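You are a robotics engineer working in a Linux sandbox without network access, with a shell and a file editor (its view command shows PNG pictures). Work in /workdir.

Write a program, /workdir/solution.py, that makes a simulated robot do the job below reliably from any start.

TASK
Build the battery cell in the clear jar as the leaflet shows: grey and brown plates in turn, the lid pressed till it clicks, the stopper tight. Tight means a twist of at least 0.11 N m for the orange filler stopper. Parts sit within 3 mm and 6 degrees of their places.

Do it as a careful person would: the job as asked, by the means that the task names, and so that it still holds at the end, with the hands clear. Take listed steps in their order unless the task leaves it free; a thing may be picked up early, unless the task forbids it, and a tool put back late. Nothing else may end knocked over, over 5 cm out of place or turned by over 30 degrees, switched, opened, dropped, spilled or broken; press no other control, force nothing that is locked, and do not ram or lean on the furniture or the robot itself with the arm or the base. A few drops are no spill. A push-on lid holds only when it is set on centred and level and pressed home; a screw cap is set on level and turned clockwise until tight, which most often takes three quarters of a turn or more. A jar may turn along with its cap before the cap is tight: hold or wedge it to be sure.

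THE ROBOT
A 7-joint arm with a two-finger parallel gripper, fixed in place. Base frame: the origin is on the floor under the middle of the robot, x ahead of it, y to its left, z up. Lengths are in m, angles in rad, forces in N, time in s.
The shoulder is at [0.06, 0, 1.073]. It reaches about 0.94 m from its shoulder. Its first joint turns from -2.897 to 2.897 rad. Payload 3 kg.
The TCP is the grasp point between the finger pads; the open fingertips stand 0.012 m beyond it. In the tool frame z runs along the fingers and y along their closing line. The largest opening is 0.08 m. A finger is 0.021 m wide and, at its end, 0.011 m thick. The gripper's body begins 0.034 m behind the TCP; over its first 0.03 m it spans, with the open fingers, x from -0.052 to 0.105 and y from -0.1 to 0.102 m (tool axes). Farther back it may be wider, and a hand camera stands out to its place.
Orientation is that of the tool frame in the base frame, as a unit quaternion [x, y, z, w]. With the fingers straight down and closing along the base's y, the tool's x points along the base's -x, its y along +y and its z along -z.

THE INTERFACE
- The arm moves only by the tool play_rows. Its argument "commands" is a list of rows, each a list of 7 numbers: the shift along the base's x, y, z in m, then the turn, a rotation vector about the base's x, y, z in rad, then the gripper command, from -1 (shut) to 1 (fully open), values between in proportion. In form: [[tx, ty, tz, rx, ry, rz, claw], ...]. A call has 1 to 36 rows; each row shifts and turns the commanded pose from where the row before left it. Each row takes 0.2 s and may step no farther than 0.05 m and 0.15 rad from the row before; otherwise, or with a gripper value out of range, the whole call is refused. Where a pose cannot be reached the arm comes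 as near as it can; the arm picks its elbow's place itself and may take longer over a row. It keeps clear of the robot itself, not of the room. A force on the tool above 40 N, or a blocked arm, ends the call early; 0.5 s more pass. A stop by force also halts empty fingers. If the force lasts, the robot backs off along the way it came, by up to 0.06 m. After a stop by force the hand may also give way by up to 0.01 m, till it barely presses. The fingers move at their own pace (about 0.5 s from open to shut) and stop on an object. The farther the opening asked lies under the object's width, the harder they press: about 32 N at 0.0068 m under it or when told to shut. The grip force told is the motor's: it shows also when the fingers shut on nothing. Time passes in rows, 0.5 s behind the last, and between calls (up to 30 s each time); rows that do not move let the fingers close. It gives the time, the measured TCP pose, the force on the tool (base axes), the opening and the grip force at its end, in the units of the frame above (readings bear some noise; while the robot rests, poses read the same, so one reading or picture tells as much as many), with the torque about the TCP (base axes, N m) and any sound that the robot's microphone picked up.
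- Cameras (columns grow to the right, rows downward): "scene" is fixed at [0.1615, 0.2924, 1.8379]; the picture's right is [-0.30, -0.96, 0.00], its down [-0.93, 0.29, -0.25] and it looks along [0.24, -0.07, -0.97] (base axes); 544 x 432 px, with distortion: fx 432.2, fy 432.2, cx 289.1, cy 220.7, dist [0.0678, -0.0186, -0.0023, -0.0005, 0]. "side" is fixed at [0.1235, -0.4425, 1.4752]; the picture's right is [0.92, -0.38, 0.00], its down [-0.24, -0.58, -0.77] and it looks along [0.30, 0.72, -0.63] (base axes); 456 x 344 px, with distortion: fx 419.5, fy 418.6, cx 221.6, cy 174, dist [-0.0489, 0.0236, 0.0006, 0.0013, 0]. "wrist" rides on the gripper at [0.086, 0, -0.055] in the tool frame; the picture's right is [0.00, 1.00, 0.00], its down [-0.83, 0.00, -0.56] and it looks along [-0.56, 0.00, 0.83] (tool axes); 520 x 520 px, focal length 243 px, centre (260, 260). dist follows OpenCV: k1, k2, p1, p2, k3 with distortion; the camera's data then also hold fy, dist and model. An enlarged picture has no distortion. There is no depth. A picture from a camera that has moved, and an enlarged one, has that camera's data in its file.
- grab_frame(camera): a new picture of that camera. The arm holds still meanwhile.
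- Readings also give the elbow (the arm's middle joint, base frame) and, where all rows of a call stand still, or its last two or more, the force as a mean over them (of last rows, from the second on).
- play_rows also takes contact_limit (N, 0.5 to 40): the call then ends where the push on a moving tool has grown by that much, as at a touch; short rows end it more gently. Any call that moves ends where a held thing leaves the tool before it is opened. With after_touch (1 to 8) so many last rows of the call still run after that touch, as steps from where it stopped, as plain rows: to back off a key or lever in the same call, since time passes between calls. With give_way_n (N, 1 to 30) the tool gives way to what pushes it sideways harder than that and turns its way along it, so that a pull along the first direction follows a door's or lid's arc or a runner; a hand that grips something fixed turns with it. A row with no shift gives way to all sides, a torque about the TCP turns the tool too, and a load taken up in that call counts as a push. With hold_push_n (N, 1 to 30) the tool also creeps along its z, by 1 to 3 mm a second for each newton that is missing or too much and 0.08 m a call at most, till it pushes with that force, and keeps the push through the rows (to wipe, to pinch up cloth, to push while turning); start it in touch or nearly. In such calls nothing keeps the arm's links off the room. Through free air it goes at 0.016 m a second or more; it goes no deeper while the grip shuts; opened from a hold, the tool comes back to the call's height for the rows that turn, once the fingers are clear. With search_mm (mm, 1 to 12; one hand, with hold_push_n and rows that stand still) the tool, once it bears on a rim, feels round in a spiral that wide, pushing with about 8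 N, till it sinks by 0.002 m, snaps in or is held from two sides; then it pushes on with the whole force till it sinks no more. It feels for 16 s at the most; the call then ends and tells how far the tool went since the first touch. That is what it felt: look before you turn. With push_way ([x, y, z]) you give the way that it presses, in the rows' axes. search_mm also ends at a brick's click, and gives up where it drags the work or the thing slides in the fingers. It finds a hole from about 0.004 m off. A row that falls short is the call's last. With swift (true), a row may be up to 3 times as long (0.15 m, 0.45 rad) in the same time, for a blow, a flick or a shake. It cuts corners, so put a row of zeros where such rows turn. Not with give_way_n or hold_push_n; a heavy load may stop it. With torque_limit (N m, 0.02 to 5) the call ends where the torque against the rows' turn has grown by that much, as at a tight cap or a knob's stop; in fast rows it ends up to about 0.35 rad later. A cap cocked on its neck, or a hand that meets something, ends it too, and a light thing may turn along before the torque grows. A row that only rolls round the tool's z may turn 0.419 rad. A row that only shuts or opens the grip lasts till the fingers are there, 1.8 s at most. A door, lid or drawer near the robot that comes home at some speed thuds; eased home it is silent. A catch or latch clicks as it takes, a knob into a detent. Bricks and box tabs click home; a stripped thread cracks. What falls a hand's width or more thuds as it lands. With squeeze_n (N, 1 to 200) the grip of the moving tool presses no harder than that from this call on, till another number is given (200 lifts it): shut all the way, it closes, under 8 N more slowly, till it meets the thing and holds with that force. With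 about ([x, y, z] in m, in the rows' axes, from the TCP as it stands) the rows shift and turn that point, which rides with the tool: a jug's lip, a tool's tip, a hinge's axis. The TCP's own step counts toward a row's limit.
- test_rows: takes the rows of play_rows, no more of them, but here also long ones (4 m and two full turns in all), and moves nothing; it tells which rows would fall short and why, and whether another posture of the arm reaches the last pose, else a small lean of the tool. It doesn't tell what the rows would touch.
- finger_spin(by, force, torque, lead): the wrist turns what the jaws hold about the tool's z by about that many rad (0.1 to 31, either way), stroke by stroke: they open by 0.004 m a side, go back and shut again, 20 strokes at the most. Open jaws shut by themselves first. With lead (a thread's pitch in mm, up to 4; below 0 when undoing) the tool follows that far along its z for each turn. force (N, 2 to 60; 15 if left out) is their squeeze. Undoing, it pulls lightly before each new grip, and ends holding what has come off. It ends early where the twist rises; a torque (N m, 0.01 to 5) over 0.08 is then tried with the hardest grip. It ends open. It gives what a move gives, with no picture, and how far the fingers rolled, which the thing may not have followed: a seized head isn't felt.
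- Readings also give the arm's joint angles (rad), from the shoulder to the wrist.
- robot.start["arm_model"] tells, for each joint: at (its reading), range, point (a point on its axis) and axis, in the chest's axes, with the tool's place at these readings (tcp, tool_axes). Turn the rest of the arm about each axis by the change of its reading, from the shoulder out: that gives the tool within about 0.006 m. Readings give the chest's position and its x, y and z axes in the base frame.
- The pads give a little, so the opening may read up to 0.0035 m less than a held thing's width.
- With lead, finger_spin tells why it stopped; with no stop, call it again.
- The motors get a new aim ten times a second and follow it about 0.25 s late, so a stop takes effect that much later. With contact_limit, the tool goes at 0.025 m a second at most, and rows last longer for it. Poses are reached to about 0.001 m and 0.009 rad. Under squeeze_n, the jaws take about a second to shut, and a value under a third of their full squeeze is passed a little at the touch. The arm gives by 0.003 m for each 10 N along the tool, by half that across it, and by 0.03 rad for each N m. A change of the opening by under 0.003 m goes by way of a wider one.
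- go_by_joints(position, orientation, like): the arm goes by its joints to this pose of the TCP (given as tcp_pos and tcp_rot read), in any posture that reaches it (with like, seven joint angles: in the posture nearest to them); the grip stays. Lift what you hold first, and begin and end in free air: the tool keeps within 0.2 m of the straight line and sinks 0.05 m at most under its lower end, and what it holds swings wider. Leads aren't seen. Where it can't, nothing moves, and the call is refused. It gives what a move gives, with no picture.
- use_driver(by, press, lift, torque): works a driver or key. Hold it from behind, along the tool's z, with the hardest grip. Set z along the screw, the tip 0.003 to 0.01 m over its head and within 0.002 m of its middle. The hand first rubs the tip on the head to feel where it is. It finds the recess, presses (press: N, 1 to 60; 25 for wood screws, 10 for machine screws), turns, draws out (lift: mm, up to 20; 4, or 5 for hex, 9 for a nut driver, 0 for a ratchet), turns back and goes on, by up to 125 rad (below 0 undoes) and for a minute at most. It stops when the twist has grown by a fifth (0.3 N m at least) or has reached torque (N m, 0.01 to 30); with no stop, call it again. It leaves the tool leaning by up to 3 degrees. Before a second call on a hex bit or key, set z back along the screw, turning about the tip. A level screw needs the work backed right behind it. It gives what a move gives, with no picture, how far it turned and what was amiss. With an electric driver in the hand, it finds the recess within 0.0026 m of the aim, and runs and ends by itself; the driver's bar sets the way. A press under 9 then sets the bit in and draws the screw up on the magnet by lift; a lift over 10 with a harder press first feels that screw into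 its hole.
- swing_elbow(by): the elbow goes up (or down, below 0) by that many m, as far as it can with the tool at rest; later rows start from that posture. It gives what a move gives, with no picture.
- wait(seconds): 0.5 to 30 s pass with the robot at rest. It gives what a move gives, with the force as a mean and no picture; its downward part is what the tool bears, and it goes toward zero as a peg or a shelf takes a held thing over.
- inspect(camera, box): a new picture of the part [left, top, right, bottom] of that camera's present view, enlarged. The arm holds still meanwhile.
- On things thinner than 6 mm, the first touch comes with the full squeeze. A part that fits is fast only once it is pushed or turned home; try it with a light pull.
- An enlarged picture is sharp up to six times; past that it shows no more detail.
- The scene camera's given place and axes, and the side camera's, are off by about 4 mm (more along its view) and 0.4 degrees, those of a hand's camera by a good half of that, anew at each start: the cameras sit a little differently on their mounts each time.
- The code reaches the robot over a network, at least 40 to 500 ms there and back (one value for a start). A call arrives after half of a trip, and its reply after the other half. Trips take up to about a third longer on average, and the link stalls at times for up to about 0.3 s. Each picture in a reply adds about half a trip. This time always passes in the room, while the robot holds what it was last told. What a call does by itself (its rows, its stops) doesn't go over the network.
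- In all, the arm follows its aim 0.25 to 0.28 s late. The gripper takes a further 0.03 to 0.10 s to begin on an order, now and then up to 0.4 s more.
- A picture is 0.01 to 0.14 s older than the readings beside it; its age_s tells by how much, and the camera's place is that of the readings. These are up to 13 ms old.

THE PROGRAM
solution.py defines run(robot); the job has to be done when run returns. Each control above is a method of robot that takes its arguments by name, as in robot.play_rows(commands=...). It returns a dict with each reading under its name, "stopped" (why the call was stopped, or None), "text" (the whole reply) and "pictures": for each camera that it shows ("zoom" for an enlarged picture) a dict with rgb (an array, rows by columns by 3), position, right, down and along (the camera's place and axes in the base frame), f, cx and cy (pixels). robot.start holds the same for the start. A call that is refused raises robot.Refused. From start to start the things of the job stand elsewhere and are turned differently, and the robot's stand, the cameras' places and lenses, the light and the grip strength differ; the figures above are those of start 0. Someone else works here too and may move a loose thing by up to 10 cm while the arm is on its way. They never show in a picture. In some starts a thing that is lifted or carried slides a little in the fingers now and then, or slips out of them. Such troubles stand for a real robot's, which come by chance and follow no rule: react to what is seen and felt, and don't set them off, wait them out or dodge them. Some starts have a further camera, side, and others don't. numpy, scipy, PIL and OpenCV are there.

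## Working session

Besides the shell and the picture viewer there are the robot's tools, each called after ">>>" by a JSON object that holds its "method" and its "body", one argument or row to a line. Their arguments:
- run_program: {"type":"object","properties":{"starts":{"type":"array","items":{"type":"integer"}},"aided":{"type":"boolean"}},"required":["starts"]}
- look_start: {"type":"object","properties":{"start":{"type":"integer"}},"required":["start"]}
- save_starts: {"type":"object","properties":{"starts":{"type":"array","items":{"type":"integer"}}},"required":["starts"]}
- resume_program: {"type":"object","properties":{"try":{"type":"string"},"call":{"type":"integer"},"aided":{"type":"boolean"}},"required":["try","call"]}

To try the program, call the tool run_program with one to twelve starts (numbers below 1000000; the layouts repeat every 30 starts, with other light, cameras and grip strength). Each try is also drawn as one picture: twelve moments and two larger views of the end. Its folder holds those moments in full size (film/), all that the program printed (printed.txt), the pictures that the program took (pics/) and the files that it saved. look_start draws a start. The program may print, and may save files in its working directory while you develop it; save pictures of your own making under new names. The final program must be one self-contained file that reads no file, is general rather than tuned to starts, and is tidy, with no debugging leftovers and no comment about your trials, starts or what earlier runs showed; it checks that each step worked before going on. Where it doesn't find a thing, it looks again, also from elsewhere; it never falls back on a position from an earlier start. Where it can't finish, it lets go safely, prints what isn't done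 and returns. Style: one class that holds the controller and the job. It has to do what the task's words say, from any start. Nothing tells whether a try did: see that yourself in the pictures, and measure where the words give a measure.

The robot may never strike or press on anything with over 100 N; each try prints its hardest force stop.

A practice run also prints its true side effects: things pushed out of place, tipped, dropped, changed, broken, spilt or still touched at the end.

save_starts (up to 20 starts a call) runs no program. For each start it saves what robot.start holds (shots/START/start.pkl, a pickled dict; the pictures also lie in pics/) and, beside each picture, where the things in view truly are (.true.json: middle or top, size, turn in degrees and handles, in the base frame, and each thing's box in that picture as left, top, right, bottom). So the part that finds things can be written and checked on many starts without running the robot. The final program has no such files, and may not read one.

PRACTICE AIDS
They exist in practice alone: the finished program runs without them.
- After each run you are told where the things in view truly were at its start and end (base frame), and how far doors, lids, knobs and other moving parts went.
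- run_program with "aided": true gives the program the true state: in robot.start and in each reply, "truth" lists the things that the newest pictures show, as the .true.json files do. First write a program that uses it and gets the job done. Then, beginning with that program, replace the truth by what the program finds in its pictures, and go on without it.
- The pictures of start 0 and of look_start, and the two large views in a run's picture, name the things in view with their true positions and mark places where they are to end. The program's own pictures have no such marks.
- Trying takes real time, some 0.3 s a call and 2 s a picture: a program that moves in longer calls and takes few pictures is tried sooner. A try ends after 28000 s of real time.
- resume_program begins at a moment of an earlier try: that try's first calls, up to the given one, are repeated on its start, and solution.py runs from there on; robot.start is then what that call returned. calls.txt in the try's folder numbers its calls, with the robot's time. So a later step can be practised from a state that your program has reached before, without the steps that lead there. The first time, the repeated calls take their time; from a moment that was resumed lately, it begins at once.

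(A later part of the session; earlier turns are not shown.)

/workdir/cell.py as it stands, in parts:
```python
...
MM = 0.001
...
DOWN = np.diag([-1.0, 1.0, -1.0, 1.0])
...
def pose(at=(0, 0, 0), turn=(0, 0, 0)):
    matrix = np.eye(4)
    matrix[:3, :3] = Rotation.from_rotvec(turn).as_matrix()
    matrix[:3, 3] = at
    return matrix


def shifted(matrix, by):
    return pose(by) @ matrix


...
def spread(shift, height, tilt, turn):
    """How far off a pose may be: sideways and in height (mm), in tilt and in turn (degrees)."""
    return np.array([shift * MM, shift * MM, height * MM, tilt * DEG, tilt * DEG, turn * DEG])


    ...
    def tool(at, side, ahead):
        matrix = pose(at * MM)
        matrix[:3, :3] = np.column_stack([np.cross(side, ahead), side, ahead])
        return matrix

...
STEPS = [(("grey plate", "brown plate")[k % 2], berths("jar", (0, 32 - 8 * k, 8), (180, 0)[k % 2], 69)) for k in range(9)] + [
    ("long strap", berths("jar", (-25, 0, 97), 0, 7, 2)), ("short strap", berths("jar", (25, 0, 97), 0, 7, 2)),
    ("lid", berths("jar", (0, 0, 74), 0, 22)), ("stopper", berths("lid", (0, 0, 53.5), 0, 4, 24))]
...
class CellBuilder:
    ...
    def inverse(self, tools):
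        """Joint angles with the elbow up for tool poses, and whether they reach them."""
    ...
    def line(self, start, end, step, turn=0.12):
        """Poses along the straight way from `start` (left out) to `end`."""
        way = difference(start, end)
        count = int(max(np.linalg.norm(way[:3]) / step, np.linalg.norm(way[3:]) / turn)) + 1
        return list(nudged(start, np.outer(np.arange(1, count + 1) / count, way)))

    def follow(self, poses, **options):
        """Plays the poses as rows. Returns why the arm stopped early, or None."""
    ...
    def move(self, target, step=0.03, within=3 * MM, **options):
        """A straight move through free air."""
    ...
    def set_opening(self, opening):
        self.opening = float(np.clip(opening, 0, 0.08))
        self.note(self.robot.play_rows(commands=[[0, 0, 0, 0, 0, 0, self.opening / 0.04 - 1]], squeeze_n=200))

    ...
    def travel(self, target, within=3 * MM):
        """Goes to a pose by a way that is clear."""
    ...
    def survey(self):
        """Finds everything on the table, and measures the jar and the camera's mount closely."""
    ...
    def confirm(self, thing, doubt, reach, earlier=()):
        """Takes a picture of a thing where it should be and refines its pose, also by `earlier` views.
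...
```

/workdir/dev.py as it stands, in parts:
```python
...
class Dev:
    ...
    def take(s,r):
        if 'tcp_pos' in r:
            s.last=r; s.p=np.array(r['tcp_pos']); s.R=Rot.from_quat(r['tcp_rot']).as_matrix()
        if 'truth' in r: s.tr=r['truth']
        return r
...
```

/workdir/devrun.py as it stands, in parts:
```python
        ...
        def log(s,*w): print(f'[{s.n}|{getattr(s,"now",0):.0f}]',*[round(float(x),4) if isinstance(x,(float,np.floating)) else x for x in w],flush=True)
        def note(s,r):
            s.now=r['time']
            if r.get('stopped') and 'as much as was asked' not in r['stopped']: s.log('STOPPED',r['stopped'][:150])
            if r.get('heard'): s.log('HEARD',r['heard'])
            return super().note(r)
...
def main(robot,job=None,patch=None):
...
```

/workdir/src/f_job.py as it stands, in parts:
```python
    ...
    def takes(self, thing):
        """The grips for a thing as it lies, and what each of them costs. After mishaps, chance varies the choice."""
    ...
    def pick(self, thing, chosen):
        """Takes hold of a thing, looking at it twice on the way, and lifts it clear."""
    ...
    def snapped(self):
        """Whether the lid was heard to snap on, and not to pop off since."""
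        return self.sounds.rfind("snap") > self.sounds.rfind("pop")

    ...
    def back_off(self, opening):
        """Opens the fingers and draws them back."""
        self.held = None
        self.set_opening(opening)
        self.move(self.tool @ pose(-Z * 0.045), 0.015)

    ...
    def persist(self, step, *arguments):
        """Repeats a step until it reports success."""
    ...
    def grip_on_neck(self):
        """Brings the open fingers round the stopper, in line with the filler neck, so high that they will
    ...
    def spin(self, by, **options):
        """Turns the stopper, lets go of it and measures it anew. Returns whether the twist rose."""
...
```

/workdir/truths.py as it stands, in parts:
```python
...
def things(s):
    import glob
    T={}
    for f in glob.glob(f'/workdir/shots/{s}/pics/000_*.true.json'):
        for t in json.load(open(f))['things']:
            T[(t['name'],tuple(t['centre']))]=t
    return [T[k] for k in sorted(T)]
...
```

```bash
cd /workdir; cat src/e_find.py; ls runs | tail -30; cat sm
```

```text
    # ------------------------------------------------------------------ finding things

    def look(self, thing=None, margin=0.015):
        """A picture from the wrist camera, enlarged round a thing if one is given."""
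        if thing is not None:
            self.wrist.given = self.tool @ self.mount
            pixels, depth = self.project(self.wrist, place(thing.pose, thing.shape.corners))
            size = self.wrist.rgb.shape[0]
            half = min(max(np.ptp(pixels, axis=0).max() / 2 + margin * self.wrist.f / depth.mean(), 44), size / 2)
            centre = np.clip((pixels.min(0) + pixels.max(0)) / 2, half, size - half)
            box = [int(edge) for edge in (*(centre - half), *(centre + half))]
            view = self.view_of(self.robot.inspect(camera="wrist", box=box)["pictures"]["zoom"])
        else:
            view = self.view_of(self.robot.grab_frame(camera="wrist")["pictures"]["wrist"])
        self.tool = view.given @ np.linalg.inv(self.mount)
        return view

    def bearing(self, point):
        return np.arctan2(*(point - self.shoulder)[1::-1])

    def face(self, point, distance, heading, lean=0.0):
        """Takes the camera to look at a point, as nearly as it can from this distance, heading and lean."""
        changes = np.array(list(product(range(-90, 91, 15), range(-45, 16, 15), (0, 0.03, 0.07, 0.12))))
        changes = changes[np.argsort((changes / [40, 20, 0.04]) ** 2 @ np.ones(3))]
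        tools = np.array([pose(turn=Z * (heading + turn * DEG)) @ pose(turn=Y * (lean + tip * DEG)) @ DOWN for turn, tip, _ in changes])
        cameras = tools @ self.mount
        tools[:, :3, 3] = point - cameras[:, :3, 3] - cameras[:, :3, 2] * (distance + changes[:, 2:])
        for some in np.array_split(tools, 8):
            joints, reachable = self.inverse(some)
            for tool in some[reachable & (self.gaps(some, joints) > 0.03)][:3]:
                if self.route(tool, 0.025):
                    return self.travel(tool, 0.01)
        raise RuntimeError("there is no place to look from")

    def learn_table_shade(self, view):
        """Colours are judged against the table's: it is the bluest large surface in sight."""
        logs = np.log(view.rgb[:330].reshape(-1, 3) + 4)
        blueness = logs[:, 2] - logs[:, 1]
        blue = blueness > np.quantile(blueness, 0.9) - 0.025
        self.table_shade = np.median(logs[blue], axis=0)

    def work_bearing(self):
        """The direction in which the wooden fixtures stand, from the scene camera."""
        view = self.view_of(self.robot.start["pictures"]["scene"])
        self.learn_table_shade(view)
        view.hand = []
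        seen = self.evidence(view, [])
        wood = cv2.erode(seen.gain[1:-1, 1:-1, WOOD], np.ones((2, 2))).ravel() > 0.5
        if wood.sum() < 20:
            return self.work
        eye, rays = self.rays(view, seen.pixels[wood])
        return self.bearing(np.mean(eye + rays * (self.table - eye[2]) / rays[:, 2:], axis=0))

    def overview(self, turns, radius=0.42):
        """Wide pictures of the table from high up, at these bearings from the middle of the work."""
        views = []
        for bearing in self.work + np.array(turns):
            above = self.shoulder + [radius * np.cos(bearing), radius * np.sin(bearing), 0.07]
            self.travel(pose(above, Z * bearing) @ DOWN, 0.01)
            views.append(self.look())
        return views

    def judge(self, thing, views):
        """The share of the thing's pixels that have the colour they should have; 0 if red and blue are swapped."""
        things, agreement, marks = [thing] + [other for other in self.placed() if other is not thing], [[0]], [[0]]
        for view in views:
            pixels = self.project(view, place(thing.pose, thing.shape.spots))[0].round()
            pixels = pixels[np.all((pixels >= 0) & (pixels < view.rgb.shape[1::-1]), axis=1)]
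            _, colour, _, owner = self.trace(view, pixels, things)
            mine = (owner == 0) & (colour < ANY)
            (column, row), colour = pixels[mine].astype(int).T, colour[mine]
            chance = self.chances(view.rgb[row, column])
            agreement.append(chance[np.arange(len(row)), colour])
            marks += [(chance[:, own] - chance[:, other])[colour == own] for own, other in ((RED, BLUE), (BLUE, RED))]
        return np.concatenate(agreement).mean() * (np.concatenate(marks).mean() > -0.1)

    def find(self, thing, views, rests, near=None, hints=()):
        """Gives the thing the pose that suits the views best, of those hunted and those hinted at.
        Returns its merit, 0 if none will do."""
        thing.pose = None
        maps = [self.evidence(view, self.placed()) for view in views]
        found = []
        for thing.pose in [*hints, *self.hunt(thing.shape, maps, rests, near)]:
            support = self.fit(thing, views, spread(5, 0.5, 0.01, 5) if rests else spread(5, 5, 8, 8), 6 * MM)
            (gathered,), (most,) = self.colour_score(thing.shape, thing.pose[None], maps, by_pixels=not rests)
            self.log("  cand", thing.name, self.middle(thing) * 1000, round(gathered / most, 2), round(support, 2), round(self.judge(thing, views), 2))
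            if gathered > 0.15 * most and support > 0.38 and self.judge(thing, views) > 0.3:
                found.append(SimpleNamespace(pose=thing.pose, middle=self.middle(thing), gathered=gathered,
                                             merit=(gathered / most + 2 * support) / 3))
        for entry in found:
            nearby = [other.gathered for other in found if np.linalg.norm(other.middle - entry.middle) < thing.shape.radius]
            entry.merit *= (entry.gathered / max(nearby)) ** 0.35 * (entry.gathered / max(other.gathered for other in found)) ** 0.15
        best = max(found, key=lambda entry: entry.merit, default=SimpleNamespace(pose=None, merit=0))
        self.log("find", thing.name, rests is None, np.sort([e.merit * 100 for e in found])[::-1], best.merit and best.middle * 1000)
        thing.pose = best.pose
        return best.merit

    def must_find(self, thing, views):
        """Finds a fixture, if need be with further pictures from elsewhere."""
        for turns, radius in (((), 0), ((-0.3, 0.3), 0.55), ((-1, 1), 0.42)):
            views += self.overview(turns, radius)
            if self.find(thing, views, RESTS[thing.kind]):
                return
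        raise RuntimeError(f"the {thing.name} is not to be seen")

    def survey(self):
        """Finds everything on the table, and measures the jar and the camera's mount closely."""
        self.things = {}
        self.work = self.work_bearing()
        views = self.overview((-0.5, 0, 0.5))
        self.learn_table_shade(views[1])
        self.find(self.add("leaflet", "leaflet"), views, RESTS["leaflet"])
        racks = [self.add(kind, kind) for kind in ("brown rack", "grey rack")]
        for rack in racks:
            rack.shape = self.loaded_shape(rack, self.slots(rack))
            self.must_find(rack, views)
        self.must_find(self.add("base", "base"), views)
        self.measure_jar()
        for rack in racks:
            self.stock(rack, views)
        self.table_views = views = views[:3] + self.overview((0.4, 0, -0.4), 0.62)
        for kind in ("lid", "stopper", "rest", "short strap", "long strap"):
            self.find(self.add(kind, kind), views, RESTS[kind])
        stopper = self.things["stopper"]
        if stopper.pose is None:
            self.search(stopper, [])
        elif np.linalg.norm(self.middle(stopper) - self.middle(self.things["jar"])) < 0.14:
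            self.study(stopper)
        return True

    def measure_jar(self):
        base = self.things["base"]
        jar = self.add("jar", "jar", base.pose @ pose(12 * MM * Z))
        target = self.middle(jar) + 0.02 * Z
        sides = [jar.pose @ pose(turn=Z * quarter * np.pi / 2) for quarter in range(4)]
        facing = max((np.arctan2(side[1, 1], side[0, 1]) for side in sides), key=lambda a: np.cos(a - self.bearing(target)))
        views = []
        for stations in (((-70, 0), (0, -25), (0, 25), (70, 0)), ((130, 0), (180, 0))):
            for turn, lean in stations:
                self.face(target, 0.17, facing + turn * DEG, lean * DEG)
                views.append(self.look(jar))
            gathered, most = self.colour_score(jar.shape, np.array(sides), [self.evidence(view, []) for view in views])
            jar.pose = sides[gathered.argmax()]
            self.log("labels", gathered / most)
            if (gathered / most)[gathered.argmax()] > 0.1:
                break
        base.pose = jar.pose @ pose(-12 * MM * Z)
        start = jar.pose
        self.fit(base, views, spread(5, 3, 0.01, 2), 10 * MM, calibrate=True)
        jar.pose = base.pose @ pose(12 * MM * Z)
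        support = self.fit(jar, views, spread(1.5, 2, 0.02, 1), 2.5 * MM, calibrate=True)
        self.log("jar", support, difference(start, jar.pose) / spread(1, 1, 1, 1), difference(np.eye(4), self.mount_error) / spread(1, 1, 1, 1))
        if support < 0.4:
            raise RuntimeError("the jar can't be measured")
        self.jar_home = jar.pose
        base.pose = jar.pose @ pose(-12 * MM * Z)
        for thing in self.placed():
            if thing is not jar and thing is not base:
                thing.pose = shifted(thing.pose, Z * (base.pose[2, 3] - self.table))
        self.table = base.pose[2, 3]
        self.work = self.bearing(target)

    def slots(self, rack):
        """The poses of plates in a rack, in its frame."""
        count = round(np.ptp(SHAPES[rack.kind].corners[:, 1]) / 0.04)
        return [pose([0, 0.04 * (k - (count - 1) / 2), 0.006]) for k in range(count)]

    def loaded_shape(self, rack, plates):
        """A rack together with plates at these poses in it."""
        solids = SHAPES[rack.kind.replace("rack", "plate")].solids
        return make_shape(*SHAPES[rack.kind].solids,
                          *[(colour, place(at, corners * MM) / MM) for at in plates for colour, corners in solids])

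    def stock(self, rack, views):
        """Looks closely at a rack and enters its plates."""
        middle = self.middle(rack)
        heading = min((np.arctan2(*(rack.pose[1::-1, 1] * side)) for side in (1, -1)), key=lambda a: -np.cos(a - self.bearing(middle)))
        self.face(middle, 0.28, heading)
        close = [self.look(rack)]
        flips = np.array([rack.pose, rack.pose @ pose(turn=Z * np.pi)])
        supports = []
        for k in (0, 1):
            rack.pose = flips[k]
            supports.append(self.fit(rack, close, spread(5, 0.5, 0.05, 2), 8 * MM) + self.judge(rack, close))
            flips[k] = rack.pose
        self.log("stock", rack.name, supports)
        rack.pose, rack.shape = flips[np.argmax(supports)], SHAPES[rack.kind]
        kind = rack.kind.replace("rack", "plate")
        for number, slot in enumerate(self.slots(rack), 1):
            plate = self.add(f"{kind} {number}", kind, rack.pose @ slot)
            plate.rack, plate.slot = rack, slot

    def confirm(self, thing, doubt, reach, earlier=()):
        """Takes a picture of a thing where it should be and refines its pose, also by `earlier` views.
        Returns the view, or None if the thing isn't there."""
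        before, view = thing.pose, self.look(thing)
        support = self.fit(thing, [view], doubt, reach)
        share = self.judge(thing, [view])
        self.log("confirm", thing.name, round(support, 2), round(share, 2), difference(before, thing.pose) / spread(1, 1, 1, 1))
        if support < 0.35 or share < 0.5:
            thing.pose = before
            return None
        if earlier:
            self.fit(thing, [view, *earlier], doubt, 2 * MM)
        self.refit(self.things["jar"], view)
        return view

    def refit(self, thing, view):
        """Follows a thing that may have shifted a little, as the jar does in its base."""
        last = thing.pose
        if thing.kind == "jar":
            thing.pose = self.jar_home
        clues = self.edge_clues(thing, view, 2 * MM)
        if not clues or len(clues.points) < 60 or self.fit(thing, [view], spread(0.6, 0.05, 0.01, 0.5), 2 * MM) < 0.45:
            thing.pose = last

    def views_round(self, point, distance, thing=None):
        """Pictures of a place from three sides."""
        views = []
        for turn in (-55, 0, 55):
            self.face(point, distance, self.bearing(point) + turn * DEG)
            views.append(self.look(thing, 0.04))
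        return views

    def locate(self, thing, views, near, hints=()):
        """Finds a thing however it lies; the postures in which it can rest on the table are favoured."""
        found = [(self.find(thing, views, None, near, hints), thing.pose)]
        found += [(self.find(thing, views, [rest], near) * 1.04, thing.pose) for rest in RESTS[thing.kind]]
        thing.pose = max(found, key=lambda entry: entry[0])[1]
        return thing.pose is not None

    def study(self, thing, hints=()):
        """Looks at a thing closely to tell how it lies."""
        middle = self.middle(thing)
        return self.locate(thing, self.views_round(middle, 0.22, thing), (middle, 0.06), [thing.pose, *hints])

    def follow_rack(self, rack):
        """Finds a rack anew with the plates that stand in it. True if it has been moved."""
        plates, before = [thing for thing in self.things.values() if thing.rack is rack], rack.pose
        views = self.views_round(self.middle(rack), 0.38)
        for plate in plates:
            plate.pose = None
        rack.shape = self.loaded_shape(rack, [plate.slot for plate in plates])
        if not self.find(rack, views, RESTS[rack.kind], (before[:3, 3], 0.15), [before]):
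            rack.pose = before
        if rack.pose[:3, 0] @ before[:3, 0] < 0:
            rack.pose = rack.pose @ pose(turn=Z * np.pi)
        rack.shape = SHAPES[rack.kind]
        for plate in plates:
            plate.pose = rack.pose @ plate.slot
        return np.abs(place(rack.pose, rack.shape.corners) - place(before, rack.shape.corners)).max() > 4 * MM

    def search(self, thing, seats):
        """Finds a thing that is not where it was: first round its last place, then all over the table."""
        self.set_opening(max(self.opening, 0.03))
        if thing.rack and self.follow_rack(thing.rack):
            return
        thing.rack = thing.pose = None
        if thing.last is not None:
            hints = [at for at in map(self.where, seats[:1] + self.free_slots(thing)) if np.linalg.norm((at[:3, 3] - thing.last)[:2]) < 0.06]
            views = self.views_round(np.r_[thing.last[:2], self.table + 0.04], 0.33)
            if self.locate(thing, views, (thing.last, 0.2), hints) and self.study(thing):
                return
        for turns, radius in (((-0.6, 0, 0.6), 0.42), ((0.45, 0, -0.45), 0.62), ((-1.1, 1.1), 0.5)):
            if self.locate(thing, self.overview(turns, radius), None) and self.study(thing):
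                return
        raise RuntimeError(f"the {thing.name} is not to be seen")
010_start32
010_start4
010_start5
010_start6
011_start4
012_start4
013_start4
014_start4
015_start4
016_start0
016_start12
016_start16
016_start3
017_start3
018_start30
018_start41
018_start42
018_start46
018_start48
018_start49
019_start41
019_start46
020_start30
020_start37
020_start39
020_start42
020_start48
020_start49
021_start48
021_start49
#!/bin/bash
# compact summary of troubles
for d in runs/$1_start*; do echo "== ${d#runs/}"; grep -h "Trying\|Giving\|STOPPED\|HEARD\|Error\|could not\|built\|^real\|spin\|height\|unscrew" $d/log.txt | grep -v "twist at the wrist rose to the torque asked for$" | sed 's/the twist at the wrist rose to the torque asked for/rose/; s/Trying again, as //' | cut -c1-${2:-90} | uniq -c | sed 's/^ *//; s/^1 //' | head -${3:-14} | tr '\n' ';'; echo; done
```

```bash
cd /workdir; for s in 48 49; do echo == $s; grep -h "X pull\|X press\|press \|HEARD\|lower lid" runs/021_start$s/log.txt | cut -c1-220; done; ls /workdir; ls /workdir/tries 2>/dev/null | tail -5
```

```text
== 48
[48|338] lower lid 6 1.5 [-0.5 -1.1  1.6] 
[48|340] HEARD snap
[48|340] press 15 0.8811 [-0.3 -2.4 -1.4] snap
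[66|951] X pull [(0.1, -3.2), (0.1, -3.4), (0.1, -6.6), (0.8, -7.7), (2.1, -10.1), (2.8, -10.0), (3.5, -9.9), (3.9, -10.2), (4.8, -10.2), (5.5, -10.1), (6.2, -10.2)] True
[66|955] HEARD pop
[66|959] X press 8 15 1.2 False
[66|963] X press 8 25 -0.5 False
[67|980] X pull [] False
[67|983] X press 0 15 -0.1 False
[67|986] X press 0 25 -0.2 False
[67|993] X press 3 15 -0.2 False
[67|996] X press 3 25 -0.2 False
[67|1006] X press 8 15 1.5 False
[67|1010] X press 8 25 1.4 False
== 49
[52|346] lower lid 6 1.3 [ 0.3 -0.4  0. ] 
[52|348] HEARD snap
[52|348] press 15 0.8812 [-1.4 -1.1 -2.1] snap
[80|1008] HEARD pop
[80|1009] X pull [(0.0, -3.2), (2.6, -0.8)] False
[80|1012] X press 0 15 1.4 False
[80|1015] X press 0 25 1.3 False
[80|1018] X press 3 15 1.4 False
[80|1022] X press 3 25 1.1 False
[80|1026] X press 8 15 1.3 False
[80|1030] X press 8 25 1.2 False
[81|1044] X pull [] False
[81|1046] X press 0 15 -0.1 False
[81|1049] X press 0 25 -0.2 False
[81|1053] X press 3 15 0.0 False
[81|1057] X press 3 25 -1.5 False
[81|1064] X press 8 15 -0.1 False
[81|1067] X press 8 25 -0.2 False
__pycache__
cell.py
dev.py
devrun.py
dims.py
ed.py
lg
meas.py
off.py
pics
runs
sheet.py
shots
sm
solution.py
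src
start0
truths.py
```

```bash
cd /workdir; cat > solution.py <<'EOF'
import sys; sys.path.insert(0,'/workdir')
import devrun, numpy as np
def job(c,m):
    from cell import pose,shifted,Z,MM,X,Y,DOWN
    r=c.robot
    c.survey()
    st,lid=c.things['stopper'],c.things['lid']
    def f(): return np.array(c.note(r.wait(seconds=.6))['mean force'])[2]
    def pull(n=14):
        z=c.tool[2,3]; out=[]
        for k in range(n):
            if not c.snapped(): break
            c.follow([shifted(c.tool,Z*(.8 if k<8 else 2.5)*MM)]); out.append((round((c.tool[2,3]-z)*1e3,1),round(f(),1)))
        c.log('X pull',out,c.snapped())
    def press(tag,T,limits=(15,25)):
        for limit in limits:
            if not c.snapped():
                c.follow(c.line(c.tool,shifted(T,-Z*.012),MM),contact_limit=limit); c.log('X press',tag,limit,(c.tool[2,3]-T[2,3])*1e3,round(f(),1),c.snapped())
    c.persist(c.advance,*m.STEPS[11],False)
    # A: by the neck
    def take_lid():
        c.pick.__func__
        g,costs=c.takes(lid); g=g[int(np.argmin(costs))]
        c.opening=g.opening; c.travel(lid.pose@g.take@pose(-Z*.03),.6*MM); c.move(lid.pose@g.take,.005,.6*MM,contact_limit=6); c.set_opening(0); return c.tool
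    for trial in range(2):
        T=take_lid(); pull()
        for lift in (0,4,10,25):
            if not c.snapped():
                if lift: c.move(shifted(T,Z*lift*MM),.002)
                press(f'neck{lift}',T)
        c.back_off(.04); c.confirm(lid,m.spread(1,3,1,1),5*MM)
    c.persist(c.advance,*m.STEPS[12],False)
    for _ in range(5):
        c.grip_on_neck()
        if c.spin(20,torque=.16): break
    for trial in range(2):
        c.grip_on_neck(); c.set_opening(0); T=c.tool; pull()
        if c.snapped(): c.move(shifted(c.tool,Z*6*MM),.002)
        c.log('X popped',not c.snapped())
        press('stopper0',T)
        if trial==1:
            c.move(shifted(T,Z*25*MM),.002); press('stopper25',T)
        c.back_off(.043); c.confirm(lid,m.spread(1,3,1,1),5*MM)
        if not c.snapped():
            c.set_opening(0)
            for y in (24,-24):
                if c.snapped(): break
                tools=np.array([lid.pose@pose([0,y*MM,53*MM],Z*yaw)@DOWN for yaw in (np.pi/2,-np.pi/2)])
                T=tools[np.abs(c.inverse(tools)[0][:,6]).argmin()]
                T=shifted(T,lid.pose[:3,1]*np.sign(y)*3*MM)
                c.travel(shifted(T,Z*.04)); c.move(shifted(T,Z*.006),.005); press(f'top{y}',T); c.move(shifted(T,Z*.04),.01)
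            if not c.snapped():
                # both fingers on the lid's top, astride the stopper
                c.set_opening(.044)
                tools=np.array([lid.pose@pose([0,0,53*MM],Z*yaw)@DOWN for yaw in (0,np.pi)])
                T=tools[np.abs(c.inverse(tools)[0][:,6]).argmin()]
                c.travel(shifted(T,Z*.05)); c.move(shifted(T,Z*.006),.005); press('astride',T,(15,25,33)); c.move(shifted(T,Z*.05),.01)
            c.confirm(lid,m.spread(1,3,1,1),5*MM)
def run(robot): devrun.main(robot,job)
EOF
python3 -c "import off"
```

```text
(no output)
```

>>> {"method": "run_program", "body": {
  "starts": [48,49]
}}

```text
start 48: the program ran to its end; ended at 512 s after 244 calls; force stops 0; side effects: none; picture: runs/022_start48/film.png
truly, at the start (base frame, m): grey negative plate middle [0.078, 0.729, 0.794], turned -36.0 degrees; grey negative plate middle [0.101, 0.761, 0.794], turned -36.0 degrees; grey negative plate middle [0.125, 0.794, 0.794], turned -36.0 degrees; grey negative plate middle [0.148, 0.826, 0.794], turned -36.0 degrees; grey negative plate middle [0.172, 0.858, 0.794], turned -36.0 degrees; long post strap middle [0.156, 0.516, 0.758], turned 39.0 degrees; brown positive plate middle [0.419, 0.395, 0.794], turned -38.0 degrees; brown positive plate middle [0.444, 0.427, 0.794], turned -38.0 degrees; brown positive plate middle [0.469, 0.458, 0.794], turned -38.0 degrees; brown positive plate middle [0.493, 0.49, 0.794], turned -38.0 degrees; short post strap middle [0.355, 0.343, 0.758], turned 159.0 degrees; black cell lid middle [0.286, 0.747, 0.767], turned 62.0 degrees; orange filler stopper middle [0.549, 0.582, 0.754], turned 34.0 degrees; clear cell jar middle [0.255, 0.608, 0.792], turned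 -45.0 degrees
truly, at the end (base frame, m): grey negative plate middle [0.078, 0.729, 0.794], turned -36.0 degrees; grey negative plate middle [0.101, 0.761, 0.794], turned -36.0 degrees; grey negative plate middle [0.125, 0.794, 0.794], turned -36.0 degrees; grey negative plate middle [0.148, 0.826, 0.794], turned -36.0 degrees; grey negative plate middle [0.172, 0.858, 0.794], turned -36.0 degrees; long post strap middle [0.156, 0.516, 0.758], turned 39.0 degrees; brown positive plate middle [0.419, 0.395, 0.794], turned -38.0 degrees; brown positive plate middle [0.444, 0.427, 0.794], turned -38.0 degrees; brown positive plate middle [0.469, 0.458, 0.794], turned -38.0 degrees; brown positive plate middle [0.493, 0.49, 0.794], turned -38.0 degrees; short post strap middle [0.355, 0.343, 0.758], turned 159.0 degrees; black cell lid middle [0.239, 0.623, 0.862], turned -45.0 degrees; orange filler stopper middle [0.233, 0.63, 0.894], turned 23.0 degrees; clear cell jar middle [0.25, 0.612, 0.802], turned -45.0 degrees; vent rest middle [0.414, 0.654, 0.748], turned -45.0 degrees; grey plate board middle [0.125, 0.794, 0.753], turned -36.0 degrees

start 49: the program ran to its end; ended at 469 s after 197 calls; force stops 0; side effects: none; picture: runs/022_start49/film.png
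truly, at the start (base frame, m): grey negative plate middle [0.064, 0.667, 0.794], turned -65.0 degrees; grey negative plate middle [0.101, 0.684, 0.794], turned -65.0 degrees; grey negative plate middle [0.137, 0.701, 0.794], turned -65.0 degrees; grey negative plate middle [0.173, 0.717, 0.794], turned -65.0 degrees; grey negative plate middle [0.209, 0.734, 0.794], turned -65.0 degrees; long post strap middle [-0.032, 0.614, 0.758], turned -52.0 degrees; brown positive plate middle [0.36, 0.263, 0.794], turned -38.0 degrees; brown positive plate middle [0.385, 0.295, 0.794], turned -38.0 degrees; brown positive plate middle [0.409, 0.326, 0.794], turned -38.0 degrees; brown positive plate middle [0.434, 0.357, 0.794], turned -38.0 degrees; short post strap middle [0.546, 0.515, 0.758], turned 6.0 degrees; black cell lid middle [0.358, 0.675, 0.767], turned -41.0 degrees; orange filler stopper middle [0.378, 0.583, 0.754], turned -48.0 degrees; brown plate board middle [0.397, 0.31, 0.753], turned -38.0 degrees
truly, at the end (base frame, m): grey negative plate middle [0.064, 0.667, 0.794], turned -65.0 degrees; grey negative plate middle [0.101, 0.684, 0.794], turned -65.0 degrees; grey negative plate middle [0.137, 0.701, 0.794], turned -65.0 degrees; grey negative plate middle [0.173, 0.717, 0.794], turned -65.0 degrees; grey negative plate middle [0.209, 0.734, 0.794], turned -65.0 degrees; long post strap middle [-0.032, 0.614, 0.758], turned -52.0 degrees; brown positive plate middle [0.36, 0.263, 0.794], turned -38.0 degrees; brown positive plate middle [0.385, 0.295, 0.794], turned -38.0 degrees; brown positive plate middle [0.409, 0.326, 0.794], turned -38.0 degrees; brown positive plate middle [0.434, 0.357, 0.794], turned -38.0 degrees; short post strap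 middle [0.546, 0.515, 0.758], turned 6.0 degrees; black cell lid middle [0.286, 0.496, 0.86], turned -46.0 degrees; orange filler stopper middle [0.285, 0.494, 0.894], turned -26.0 degrees; clear cell jar middle [0.289, 0.5, 0.799], turned -45.0 degrees; vent rest middle [0.449, 0.548, 0.748], turned -45.0 degrees; brown plate board middle [0.397, 0.31, 0.753], turned -38.0 degrees
```

```bash
cd /workdir; for s in 48 49; do echo == $s; grep -h "X \|press \|HEARD\|lower lid\|Error\|STOPPED\|spin" runs/022_start$s/log.txt | cut -c1-260; tail -3 runs/022_start$s/log.txt | cut -c1-200; done
```

```text
== 48
[18|137] lower lid 6 1.8 [-0.1 -0.1  1.1] 
[19|141] HEARD snap
[19|141] press 15 0.8806 [-0.2 -0.9  0.5] snap
[20|194] X pull [(0.2, -2.0), (1.4, -1.6), (1.9, -2.0), (3.6, -1.8), (3.4, -2.1), (3.8, -1.9), (5.3, -2.0), (5.5, -2.0), (8.5, -2.0), (10.8, -2.1), (13.1, -2.5), (15.7, -2.3), (18.6, -2.1), (20.6, -2.0)] True
[21|246] X pull [(0.1, 0.1), (0.2, -2.1), (1.9, -1.7), (2.2, -2.1), (4.0, -2.1), (4.2, -1.9), (4.6, -2.2), (6.1, -2.0), (7.9, -1.9), (11.2, -2.0), (13.6, -2.0), (15.2, -1.9), (18.2, -2.0), (20.2, -2.1)] True
[30|374] STOPPED it has come off its thread and is still held
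[30|374] spin it has come off its thread and is still held 12.392 [ 1.2  0.5  0.1  1.9 -0.   0.8  0.6]
[31|401] STOPPED the twist at the wrist rose to the torque asked for
[31|401] spin the twist at the wrist rose to the torque asked for 0.035 [ 0.9  0.5  0.4  1.9 -0.3  0.8 -1.3]
[32|452] X pull [(0.0, -0.2), (0.1, -2.2), (1.5, -2.0), (2.7, -1.8), (3.0, -2.3), (4.8, -2.0), (4.7, -2.2), (6.2, -2.2), (7.7, -2.3), (10.1, -2.0), (12.3, -1.7), (15.6, -2.0), (17.9, -2.1), (20.2, -2.0)] True
[32|454] X popped False
[33|505] X pull [(1.2, -0.2), (2.2, 0.4), (2.3, -0.2), (3.4, 0.1), (3.3, -0.2), (4.8, 0.2), (4.7, -0.1), (6.6, 0.1), (8.5, 0.1), (11.8, 0.1), (13.8, -0.1), (16.3, 0.0), (18.7, 0.0), (20.7, -0.0)] True
[33|507] X popped False
[33|507] X popped False
[34|511] confirm lid 0.11 0.45 [-0.4  1.1 -2.3  1.1 -0.  -0.2]
real 472 cpu 109
== 49
[21|166] lower lid 6 1.5 [-0.3 -0.2  2.5] 
[22|168] lower lid 12 1.1 [-0.6  0.7  2.1] 
[22|171] HEARD snap
[22|171] press 15 0.8803 [ 0.1 -0.4 -1. ] snap
[23|215] X pull [(0.3, -1.4), (0.9, -1.3), (1.9, -2.0), (2.7, -2.0), (3.3, -2.0), (3.6, -2.1), (5.1, -1.8), (5.5, -2.0), (8.5, -2.0), (10.6, -2.2), (12.7, -2.0), (14.9, -2.1), (17.9, -1.9), (20.1, -2.2)] True
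[23|216] HEARD pop
[24|229] X pull [] False
[24|232] HEARD snap
[24|233] X press neck0 15 -1.2 0.0 True
[33|386] STOPPED it has come off its thread and is still held
[33|386] spin it has come off its thread and is still held 12.147 [ 1.2  0.3 -0.1  2.2  0.   0.7  0.3]
[34|413] STOPPED the twist at the wrist rose to the torque asked for
[34|413] spin the twist at the wrist rose to the torque asked for 0.035 [ 1.   0.3  0.1  2.2 -0.   0.7 -1.6]
[35|458] X pull [(0.3, 0.1), (0.4, -2.0), (1.3, -1.5), (1.7, -2.0), (2.4, -2.1), (3.8, -2.2), (5.2, -2.1), (5.4, -2.1), (7.7, -1.8), (10.2, -2.2), (12.7, -2.3), (14.8, -1.9), (17.0, -2.2), (19.6, -2.3)] True
[35|460] X popped False
    raise RuntimeError(f"the hand met something ({stopped})")
RuntimeError: the hand met something (stopped in row 5: the force on the tool changed by as much as was asked; the commanded pose now lies on the row's line, as far along as the tool got)
    raise RuntimeError(f"the hand met something ({stopped})")
RuntimeError: the hand met something (stopped in row 5: the force on the tool changed by as much as was asked; the commanded pose now lies on the row's line, as far along as the tool got)
real 501 cpu 169
```

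View /workdir/runs/022_start48/film.png

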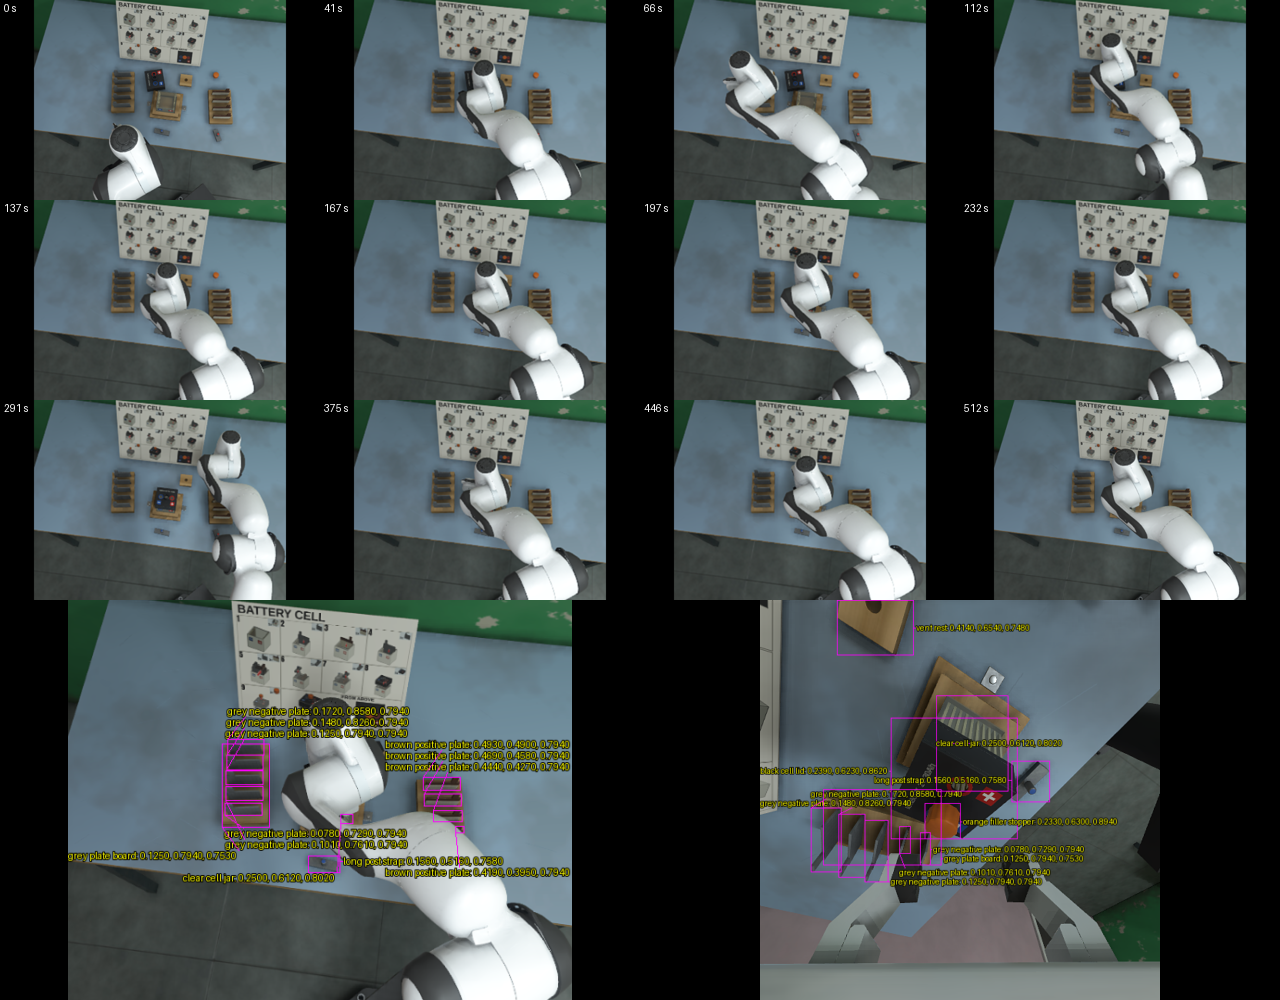

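```bash
cd /workdir; cat > solution.py <<'EOF'
import sys; sys.path.insert(0,'/workdir')
import devrun, numpy as np
def job(c,m):
    from cell import pose,shifted,Z,MM,X,Y,DOWN
    r=c.robot
    c.survey()
    st,lid=c.things['stopper'],c.things['lid']
    def f(): return np.array(c.note(r.wait(seconds=.6))['mean force'])
    def press(tag,T,limits=(15,25)):
        for limit in limits:
            if not c.snapped():
                c.follow(c.line(c.tool,shifted(T,-Z*.012),MM),contact_limit=limit); c.log('X press',tag,limit,(c.tool[2,3]-T[2,3])*1e3,f(),c.snapped())
    for k in range(13): c.persist(c.advance,*m.STEPS[k],False)
    for _ in range(5):
        c.grip_on_neck()
        if c.spin(20,torque=.16): break
    for trial in range(4):
        c.grip_on_neck(); c.set_opening(0); T=c.tool
        way=[T[:3,1],Z,T[:3,0],Z][trial]; out=[]
        for k in range(1,9):
            if not c.snapped(): break
            c.follow([shifted(T,way*k*(MM if trial<3 else 1.5*MM))]); out.append((round((c.tool-T)[:3,3]@way*1e3,1),f().round(1).tolist()))
        c.log('X push',trial,out,c.snapped())
        c.move(shifted(T,Z*MM),.001); c.log('X popped',not c.snapped())
        if trial==1: press('stopper0',T)
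        c.back_off(.043); c.confirm(lid,m.spread(1,3,1,1),5*MM)
        def astride():
            c.set_opening(.040)
            tools=np.array([lid.pose@pose([0,0,53*MM],Z*yaw)@DOWN for yaw in (0,np.pi)])
            T=tools[np.abs(c.inverse(tools)[0][:,6]).argmin()]
            c.travel(shifted(T,Z*.05),.6*MM); c.move(shifted(T,Z*.006),.005); press('astride',T,(15,25,33)); c.move(shifted(T,Z*.05),.01)
        def top():
            c.set_opening(0)
            for y in (28,-28):
                if c.snapped(): break
                tools=np.array([lid.pose@pose([0,y*MM,53*MM],Z*yaw)@DOWN for yaw in (np.pi/2,-np.pi/2)])
                T=tools[np.abs(c.inverse(tools)[0][:,6]).argmin()]
                c.travel(shifted(T,Z*.04)); c.move(shifted(T,Z*.006),.005); press(f'top{y}',T); c.move(shifted(T,Z*.04),.01)
        for way in (astride,top):
            if not c.snapped():
                way(); c.confirm(lid,m.spread(1,3,1,1),5*MM)
        if not c.snapped(): break
def run(robot): devrun.main(robot,job)
EOF
```

```text
(no output)
```

>>> {"method": "run_program", "body": {
  "starts": [31,32]
}}

```text
start 31: the program ran to its end; ended at 775 s after 381 calls; force stops 0; side effects: none; picture: runs/023_start31/film.png
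truly, at the start (base frame, m): grey negative plate middle [0.078, 0.669, 0.794], turned -63.0 degrees; grey negative plate middle [0.113, 0.688, 0.794], turned -63.0 degrees; grey negative plate middle [0.149, 0.706, 0.794], turned -63.0 degrees; grey negative plate middle [0.184, 0.724, 0.794], turned -63.0 degrees; grey negative plate middle [0.22, 0.743, 0.794], turned -63.0 degrees; long post strap middle [0.076, 0.513, 0.758], turned -110.0 degrees; brown positive plate middle [0.476, 0.358, 0.794], turned -33.0 degrees; brown positive plate middle [0.498, 0.391, 0.794], turned -33.0 degrees; brown positive plate middle [0.52, 0.425, 0.794], turned -33.0 degrees; brown positive plate middle [0.541, 0.458, 0.794], turned -33.0 degrees; short post strap middle [0.442, 0.256, 0.758], turned -17.0 degrees; black cell lid middle [0.39, 0.659, 0.767], turned 154.0 degrees; orange filler stopper middle [0.381, 0.434, 0.754], turned -148.0 degrees; clear cell jar middle [0.29, 0.502, 0.792], turned -45.0 degrees; grey plate board middle [0.149, 0.706, 0.753], turned -63.0 degrees
truly, at the end (base frame, m): grey negative plate middle [0.313, 0.524, 0.808], turned -45.0 degrees; grey negative plate middle [0.302, 0.513, 0.808], turned -45.0 degrees; grey negative plate middle [0.29, 0.502, 0.808], turned -45.0 degrees; grey negative plate middle [0.279, 0.491, 0.808], turned -45.0 degrees; grey negative plate middle [0.268, 0.479, 0.808], turned -45.0 degrees; long post strap middle [0.273, 0.52, 0.867], turned -45.0 degrees; brown positive plate middle [0.308, 0.519, 0.808], turned -45.0 degrees; brown positive plate middle [0.296, 0.508, 0.808], turned -45.0 degrees; brown positive plate middle [0.285, 0.496, 0.808], turned -45.0 degrees; brown positive plate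 middle [0.274, 0.485, 0.808], turned -45.0 degrees; short post strap middle [0.308, 0.485, 0.867], turned -46.0 degrees; black cell lid middle [0.291, 0.502, 0.854], turned -45.0 degrees; orange filler stopper middle [0.291, 0.502, 0.887], turned -159.0 degrees; clear cell jar middle [0.291, 0.502, 0.792], turned -45.0 degrees; vent rest middle [0.449, 0.548, 0.748], turned -45.0 degrees; brown plate board middle [0.508, 0.408, 0.753], turned -33.0 degrees

start 32: the program ran to its end; ended at 842 s after 397 calls; force stops 0; side effects: none; picture: runs/023_start32/film.png
truly, at the start (base frame, m): grey negative plate middle [0.447, 0.362, 0.794], turned -66.0 degrees; grey negative plate middle [0.484, 0.378, 0.794], turned -66.0 degrees; grey negative plate middle [0.52, 0.395, 0.794], turned -66.0 degrees; grey negative plate middle [0.557, 0.411, 0.794], turned -66.0 degrees; grey negative plate middle [0.593, 0.427, 0.794], turned -66.0 degrees; long post strap middle [0.322, 0.304, 0.758], turned 81.0 degrees; brown positive plate middle [0.399, -0.014, 0.794], turned -112.0 degrees; brown positive plate middle [0.436, -0.029, 0.794], turned -112.0 degrees; brown positive plate middle [0.474, -0.044, 0.794], turned -112.0 degrees; brown positive plate middle [0.511, -0.058, 0.794], turned -112.0 degrees; short post strap middle [0.528, -0.215, 0.758], turned 38.0 degrees; black cell lid middle [0.607, 0.219, 0.767], turned 83.0 degrees; orange filler stopper middle [0.705, -0.05, 0.754], turned -1.0 degrees; clear cell jar middle [0.46, 0.15, 0.792], turned -90.0 degrees; grey plate board middle [0.52, 0.395, 0.753], turned -66.0 degrees; vent rest middle [0.605, 0.07, 0.748], turned -90.0 degrees
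truly, at the end (base frame, m): grey negative plate middle [0.492, 0.149, 0.808], turned -90.0 degrees; grey negative plate middle [0.476, 0.15, 0.808], turned -90.0 degrees; grey negative plate middle [0.461, 0.149, 0.808], turned -90.0 degrees; grey negative plate middle [0.444, 0.15, 0.808], turned -90.0 degrees; grey negative plate middle [0.429, 0.149, 0.808], turned -90.0 degrees; long post strap middle [0.46, 0.174, 0.867], turned 90.0 degrees; brown positive plate middle [0.484, 0.15, 0.808], turned -90.0 degrees; brown positive plate middle [0.469, 0.149, 0.808], turned -90.0 degrees; brown positive plate middle [0.453, 0.149, 0.808], turned -90.0 degrees; brown positive plate middle [0.437, 0.15, 0.808], turned -90.0 degrees; short post strap middle [0.46, 0.124, 0.867], turned 90.0 degrees; black cell lid middle [0.46, 0.15, 0.855], turned -90.0 degrees; orange filler stopper middle [0.46, 0.15, 0.888], turned 48.0 degrees; clear cell jar middle [0.46, 0.15, 0.792], turned -90.0 degrees; vent rest middle [0.605, 0.07, 0.748], turned -90.0 degrees; brown plate board middle [0.455, -0.037, 0.753], turned -112.0 degrees
```

```bash
cd /workdir; for s in 31 32; do echo == $s; grep -h "X \|press \|HEARD\|lower lid\|lower stop\|Error\|STOPPED\|spin\|Trying" runs/023_start$s/log.txt | cut -c1-330; tail -2 runs/023_start$s/log.txt | cut -c1-200; done
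```

```text
== 31
[78|478] lower lid 6 4.5 [0.6 0.2 0.1] 
[79|481] lower lid 12 1.0 [0.4 0.3 1.7] 
[79|483] HEARD snap
[79|483] press 15 0.8808 [ 1.  -1.5  0.2] snap
[87|548] lower stopper 3 2.5 [-0.3  0.8  0.8] snap
[88|611] STOPPED the twist at the wrist rose to the torque asked for
[88|611] spin the twist at the wrist rose to the torque asked for 12.165 [ 0.7  0.3  0.4  2.2 -0.2  0.7  0.6]
[89|646] X push 0 [(0.2, [-0.3, 2.4, 0.2]), (1.0, [1.6, 4.4, 0.3]), (2.5, [3.2, 5.0, 0.8]), (2.9, [3.9, 8.3, -0.1]), (5.0, [4.3, 9.7, 1.9]), (5.2, [5.2, 10.2, 4.7]), (5.4, [6.0, 12.0, 8.4]), (6.8, [5.9, 14.0, 10.2])] True
[89|650] X popped False
[90|670] HEARD pop
[90|670] X push 1 [(0.1, [-1.7, -2.2, 0.1]), (0.1, [0.2, 0.1, -1.9])] False
[90|672] X popped True
[90|676] X press stopper0 15 -0.1 [ 0.  -0.5  0.5] False
[90|680] X press stopper0 25 1.4 [-0.6 -0.8  5.9] False
[91|695] HEARD snap
[91|696] X press astride 15 -0.058 [-0.1 -0.2 -0.2] True
[92|729] X push 2 [(0.2, [-2.4, -0.8, 0.3]), (1.4, [-4.7, 0.9, 0.2]), (1.5, [-6.9, 3.0, -0.1]), (2.6, [-9.1, 3.2, 2.5]), (3.4, [-11.2, 2.3, 3.3]), (4.9, [-14.0, 1.3, 8.0]), (5.9, [-14.8, 2.0, 11.9]), (7.6, [-17.0, 1.8, 17.4])] True
[92|731] X popped False
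[93|752] HEARD pop
[93|753] X push 3 [(0.1, [-0.3, -0.3, -6.0]), (5.5, [-0.2, 0.1, -0.8])] False
[93|755] X popped True
[94|771] HEARD snap
[94|772] X press astride 15 -0.4056 [ 0.1 -0.   0.1] True
[95|774] confirm lid 0.78 0.83 [ 0.2  0.1 -1.1 -0.1  0.   0.1]
real 964 cpu 163
== 32
[36|237] STOPPED stopped in row 5: the held thing left the tool; the commanded pose is now the measured one
Trying again, as the grey plate 3 slipped out of the fingers.
[82|535] lower lid 6 2.7 [2.3 2.  0.5] 
[83|537] lower lid 12 1.6 [-1.5  1.1 10.8] 
[84|540] HEARD snap
[84|540] lower lid 16 0.7 [ 0.3  0.2 -0.6] snap
[92|610] lower stopper 3 0.2 [ 1.2  1.3 -3.4] snap
[93|628] STOPPED it has come off its thread and is still held
[93|628] spin it has come off its thread and is still held 0.367 [ 0.  -0.1  0.3  2.6  0.   0.6 -1.4]
[94|690] STOPPED the twist at the wrist rose to the torque asked for
[94|690] spin the twist at the wrist rose to the torque asked for 12.06 [ 0.1 -0.   0.2  2.6  0.   0.6  0.3]
[95|704] HEARD pop
[95|704] X push 0 [] False
[95|705] X popped True
[96|720] HEARD snap
[96|722] X press astride 15 -0.7769 [-0.3  0.   0.7] True
[97|738] HEARD pop
[97|740] X push 1 [(0.0, [2.5, 1.9, -3.0]), (0.3, [-0.2, 0.0, -6.4])] False
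[97|741] X popped True
[97|745] X press stopper0 15 -0.4 [ 2.5  0.3 -0.2] False
[97|749] X press stopper0 25 0.9 [-0.7 -0.5  5.1] False
[98|766] HEARD snap
[98|767] X press astride 15 -0.2043 [-0.   0.1  0.1] True
[99|797] X push 2 [(-0.0, [1.8, 0.4, 0.2]), (0.3, [-0.8, 5.1, 0.2]), (2.6, [-5.4, 8.4, 3.5]), (2.8, [-5.2, 8.3, 3.7]), (5.0, [-5.5, 9.1, 5.7]), (5.7, [-7.2, 9.2, 8.1]), (5.8, [-6.7, 8.8, 12.2]), (6.7, [-8.5, 13.0, 14.9])] True
[99|801] X popped False
[100|820] HEARD pop
[100|821] X push 3 [(0.2, [2.9, 2.2, -5.0]), (4.4, [0.3, 0.0, -1.1])] False
[100|823] X popped True
[101|838] HEARD snap
[101|840] X press astride 15 0.6565 [0.6 0.3 0.5] True
[102|841] confirm lid 0.75 0.79 [-0.1  0.3 -0.1  0.1  0.2  0. ]
real 990 cpu 176
```

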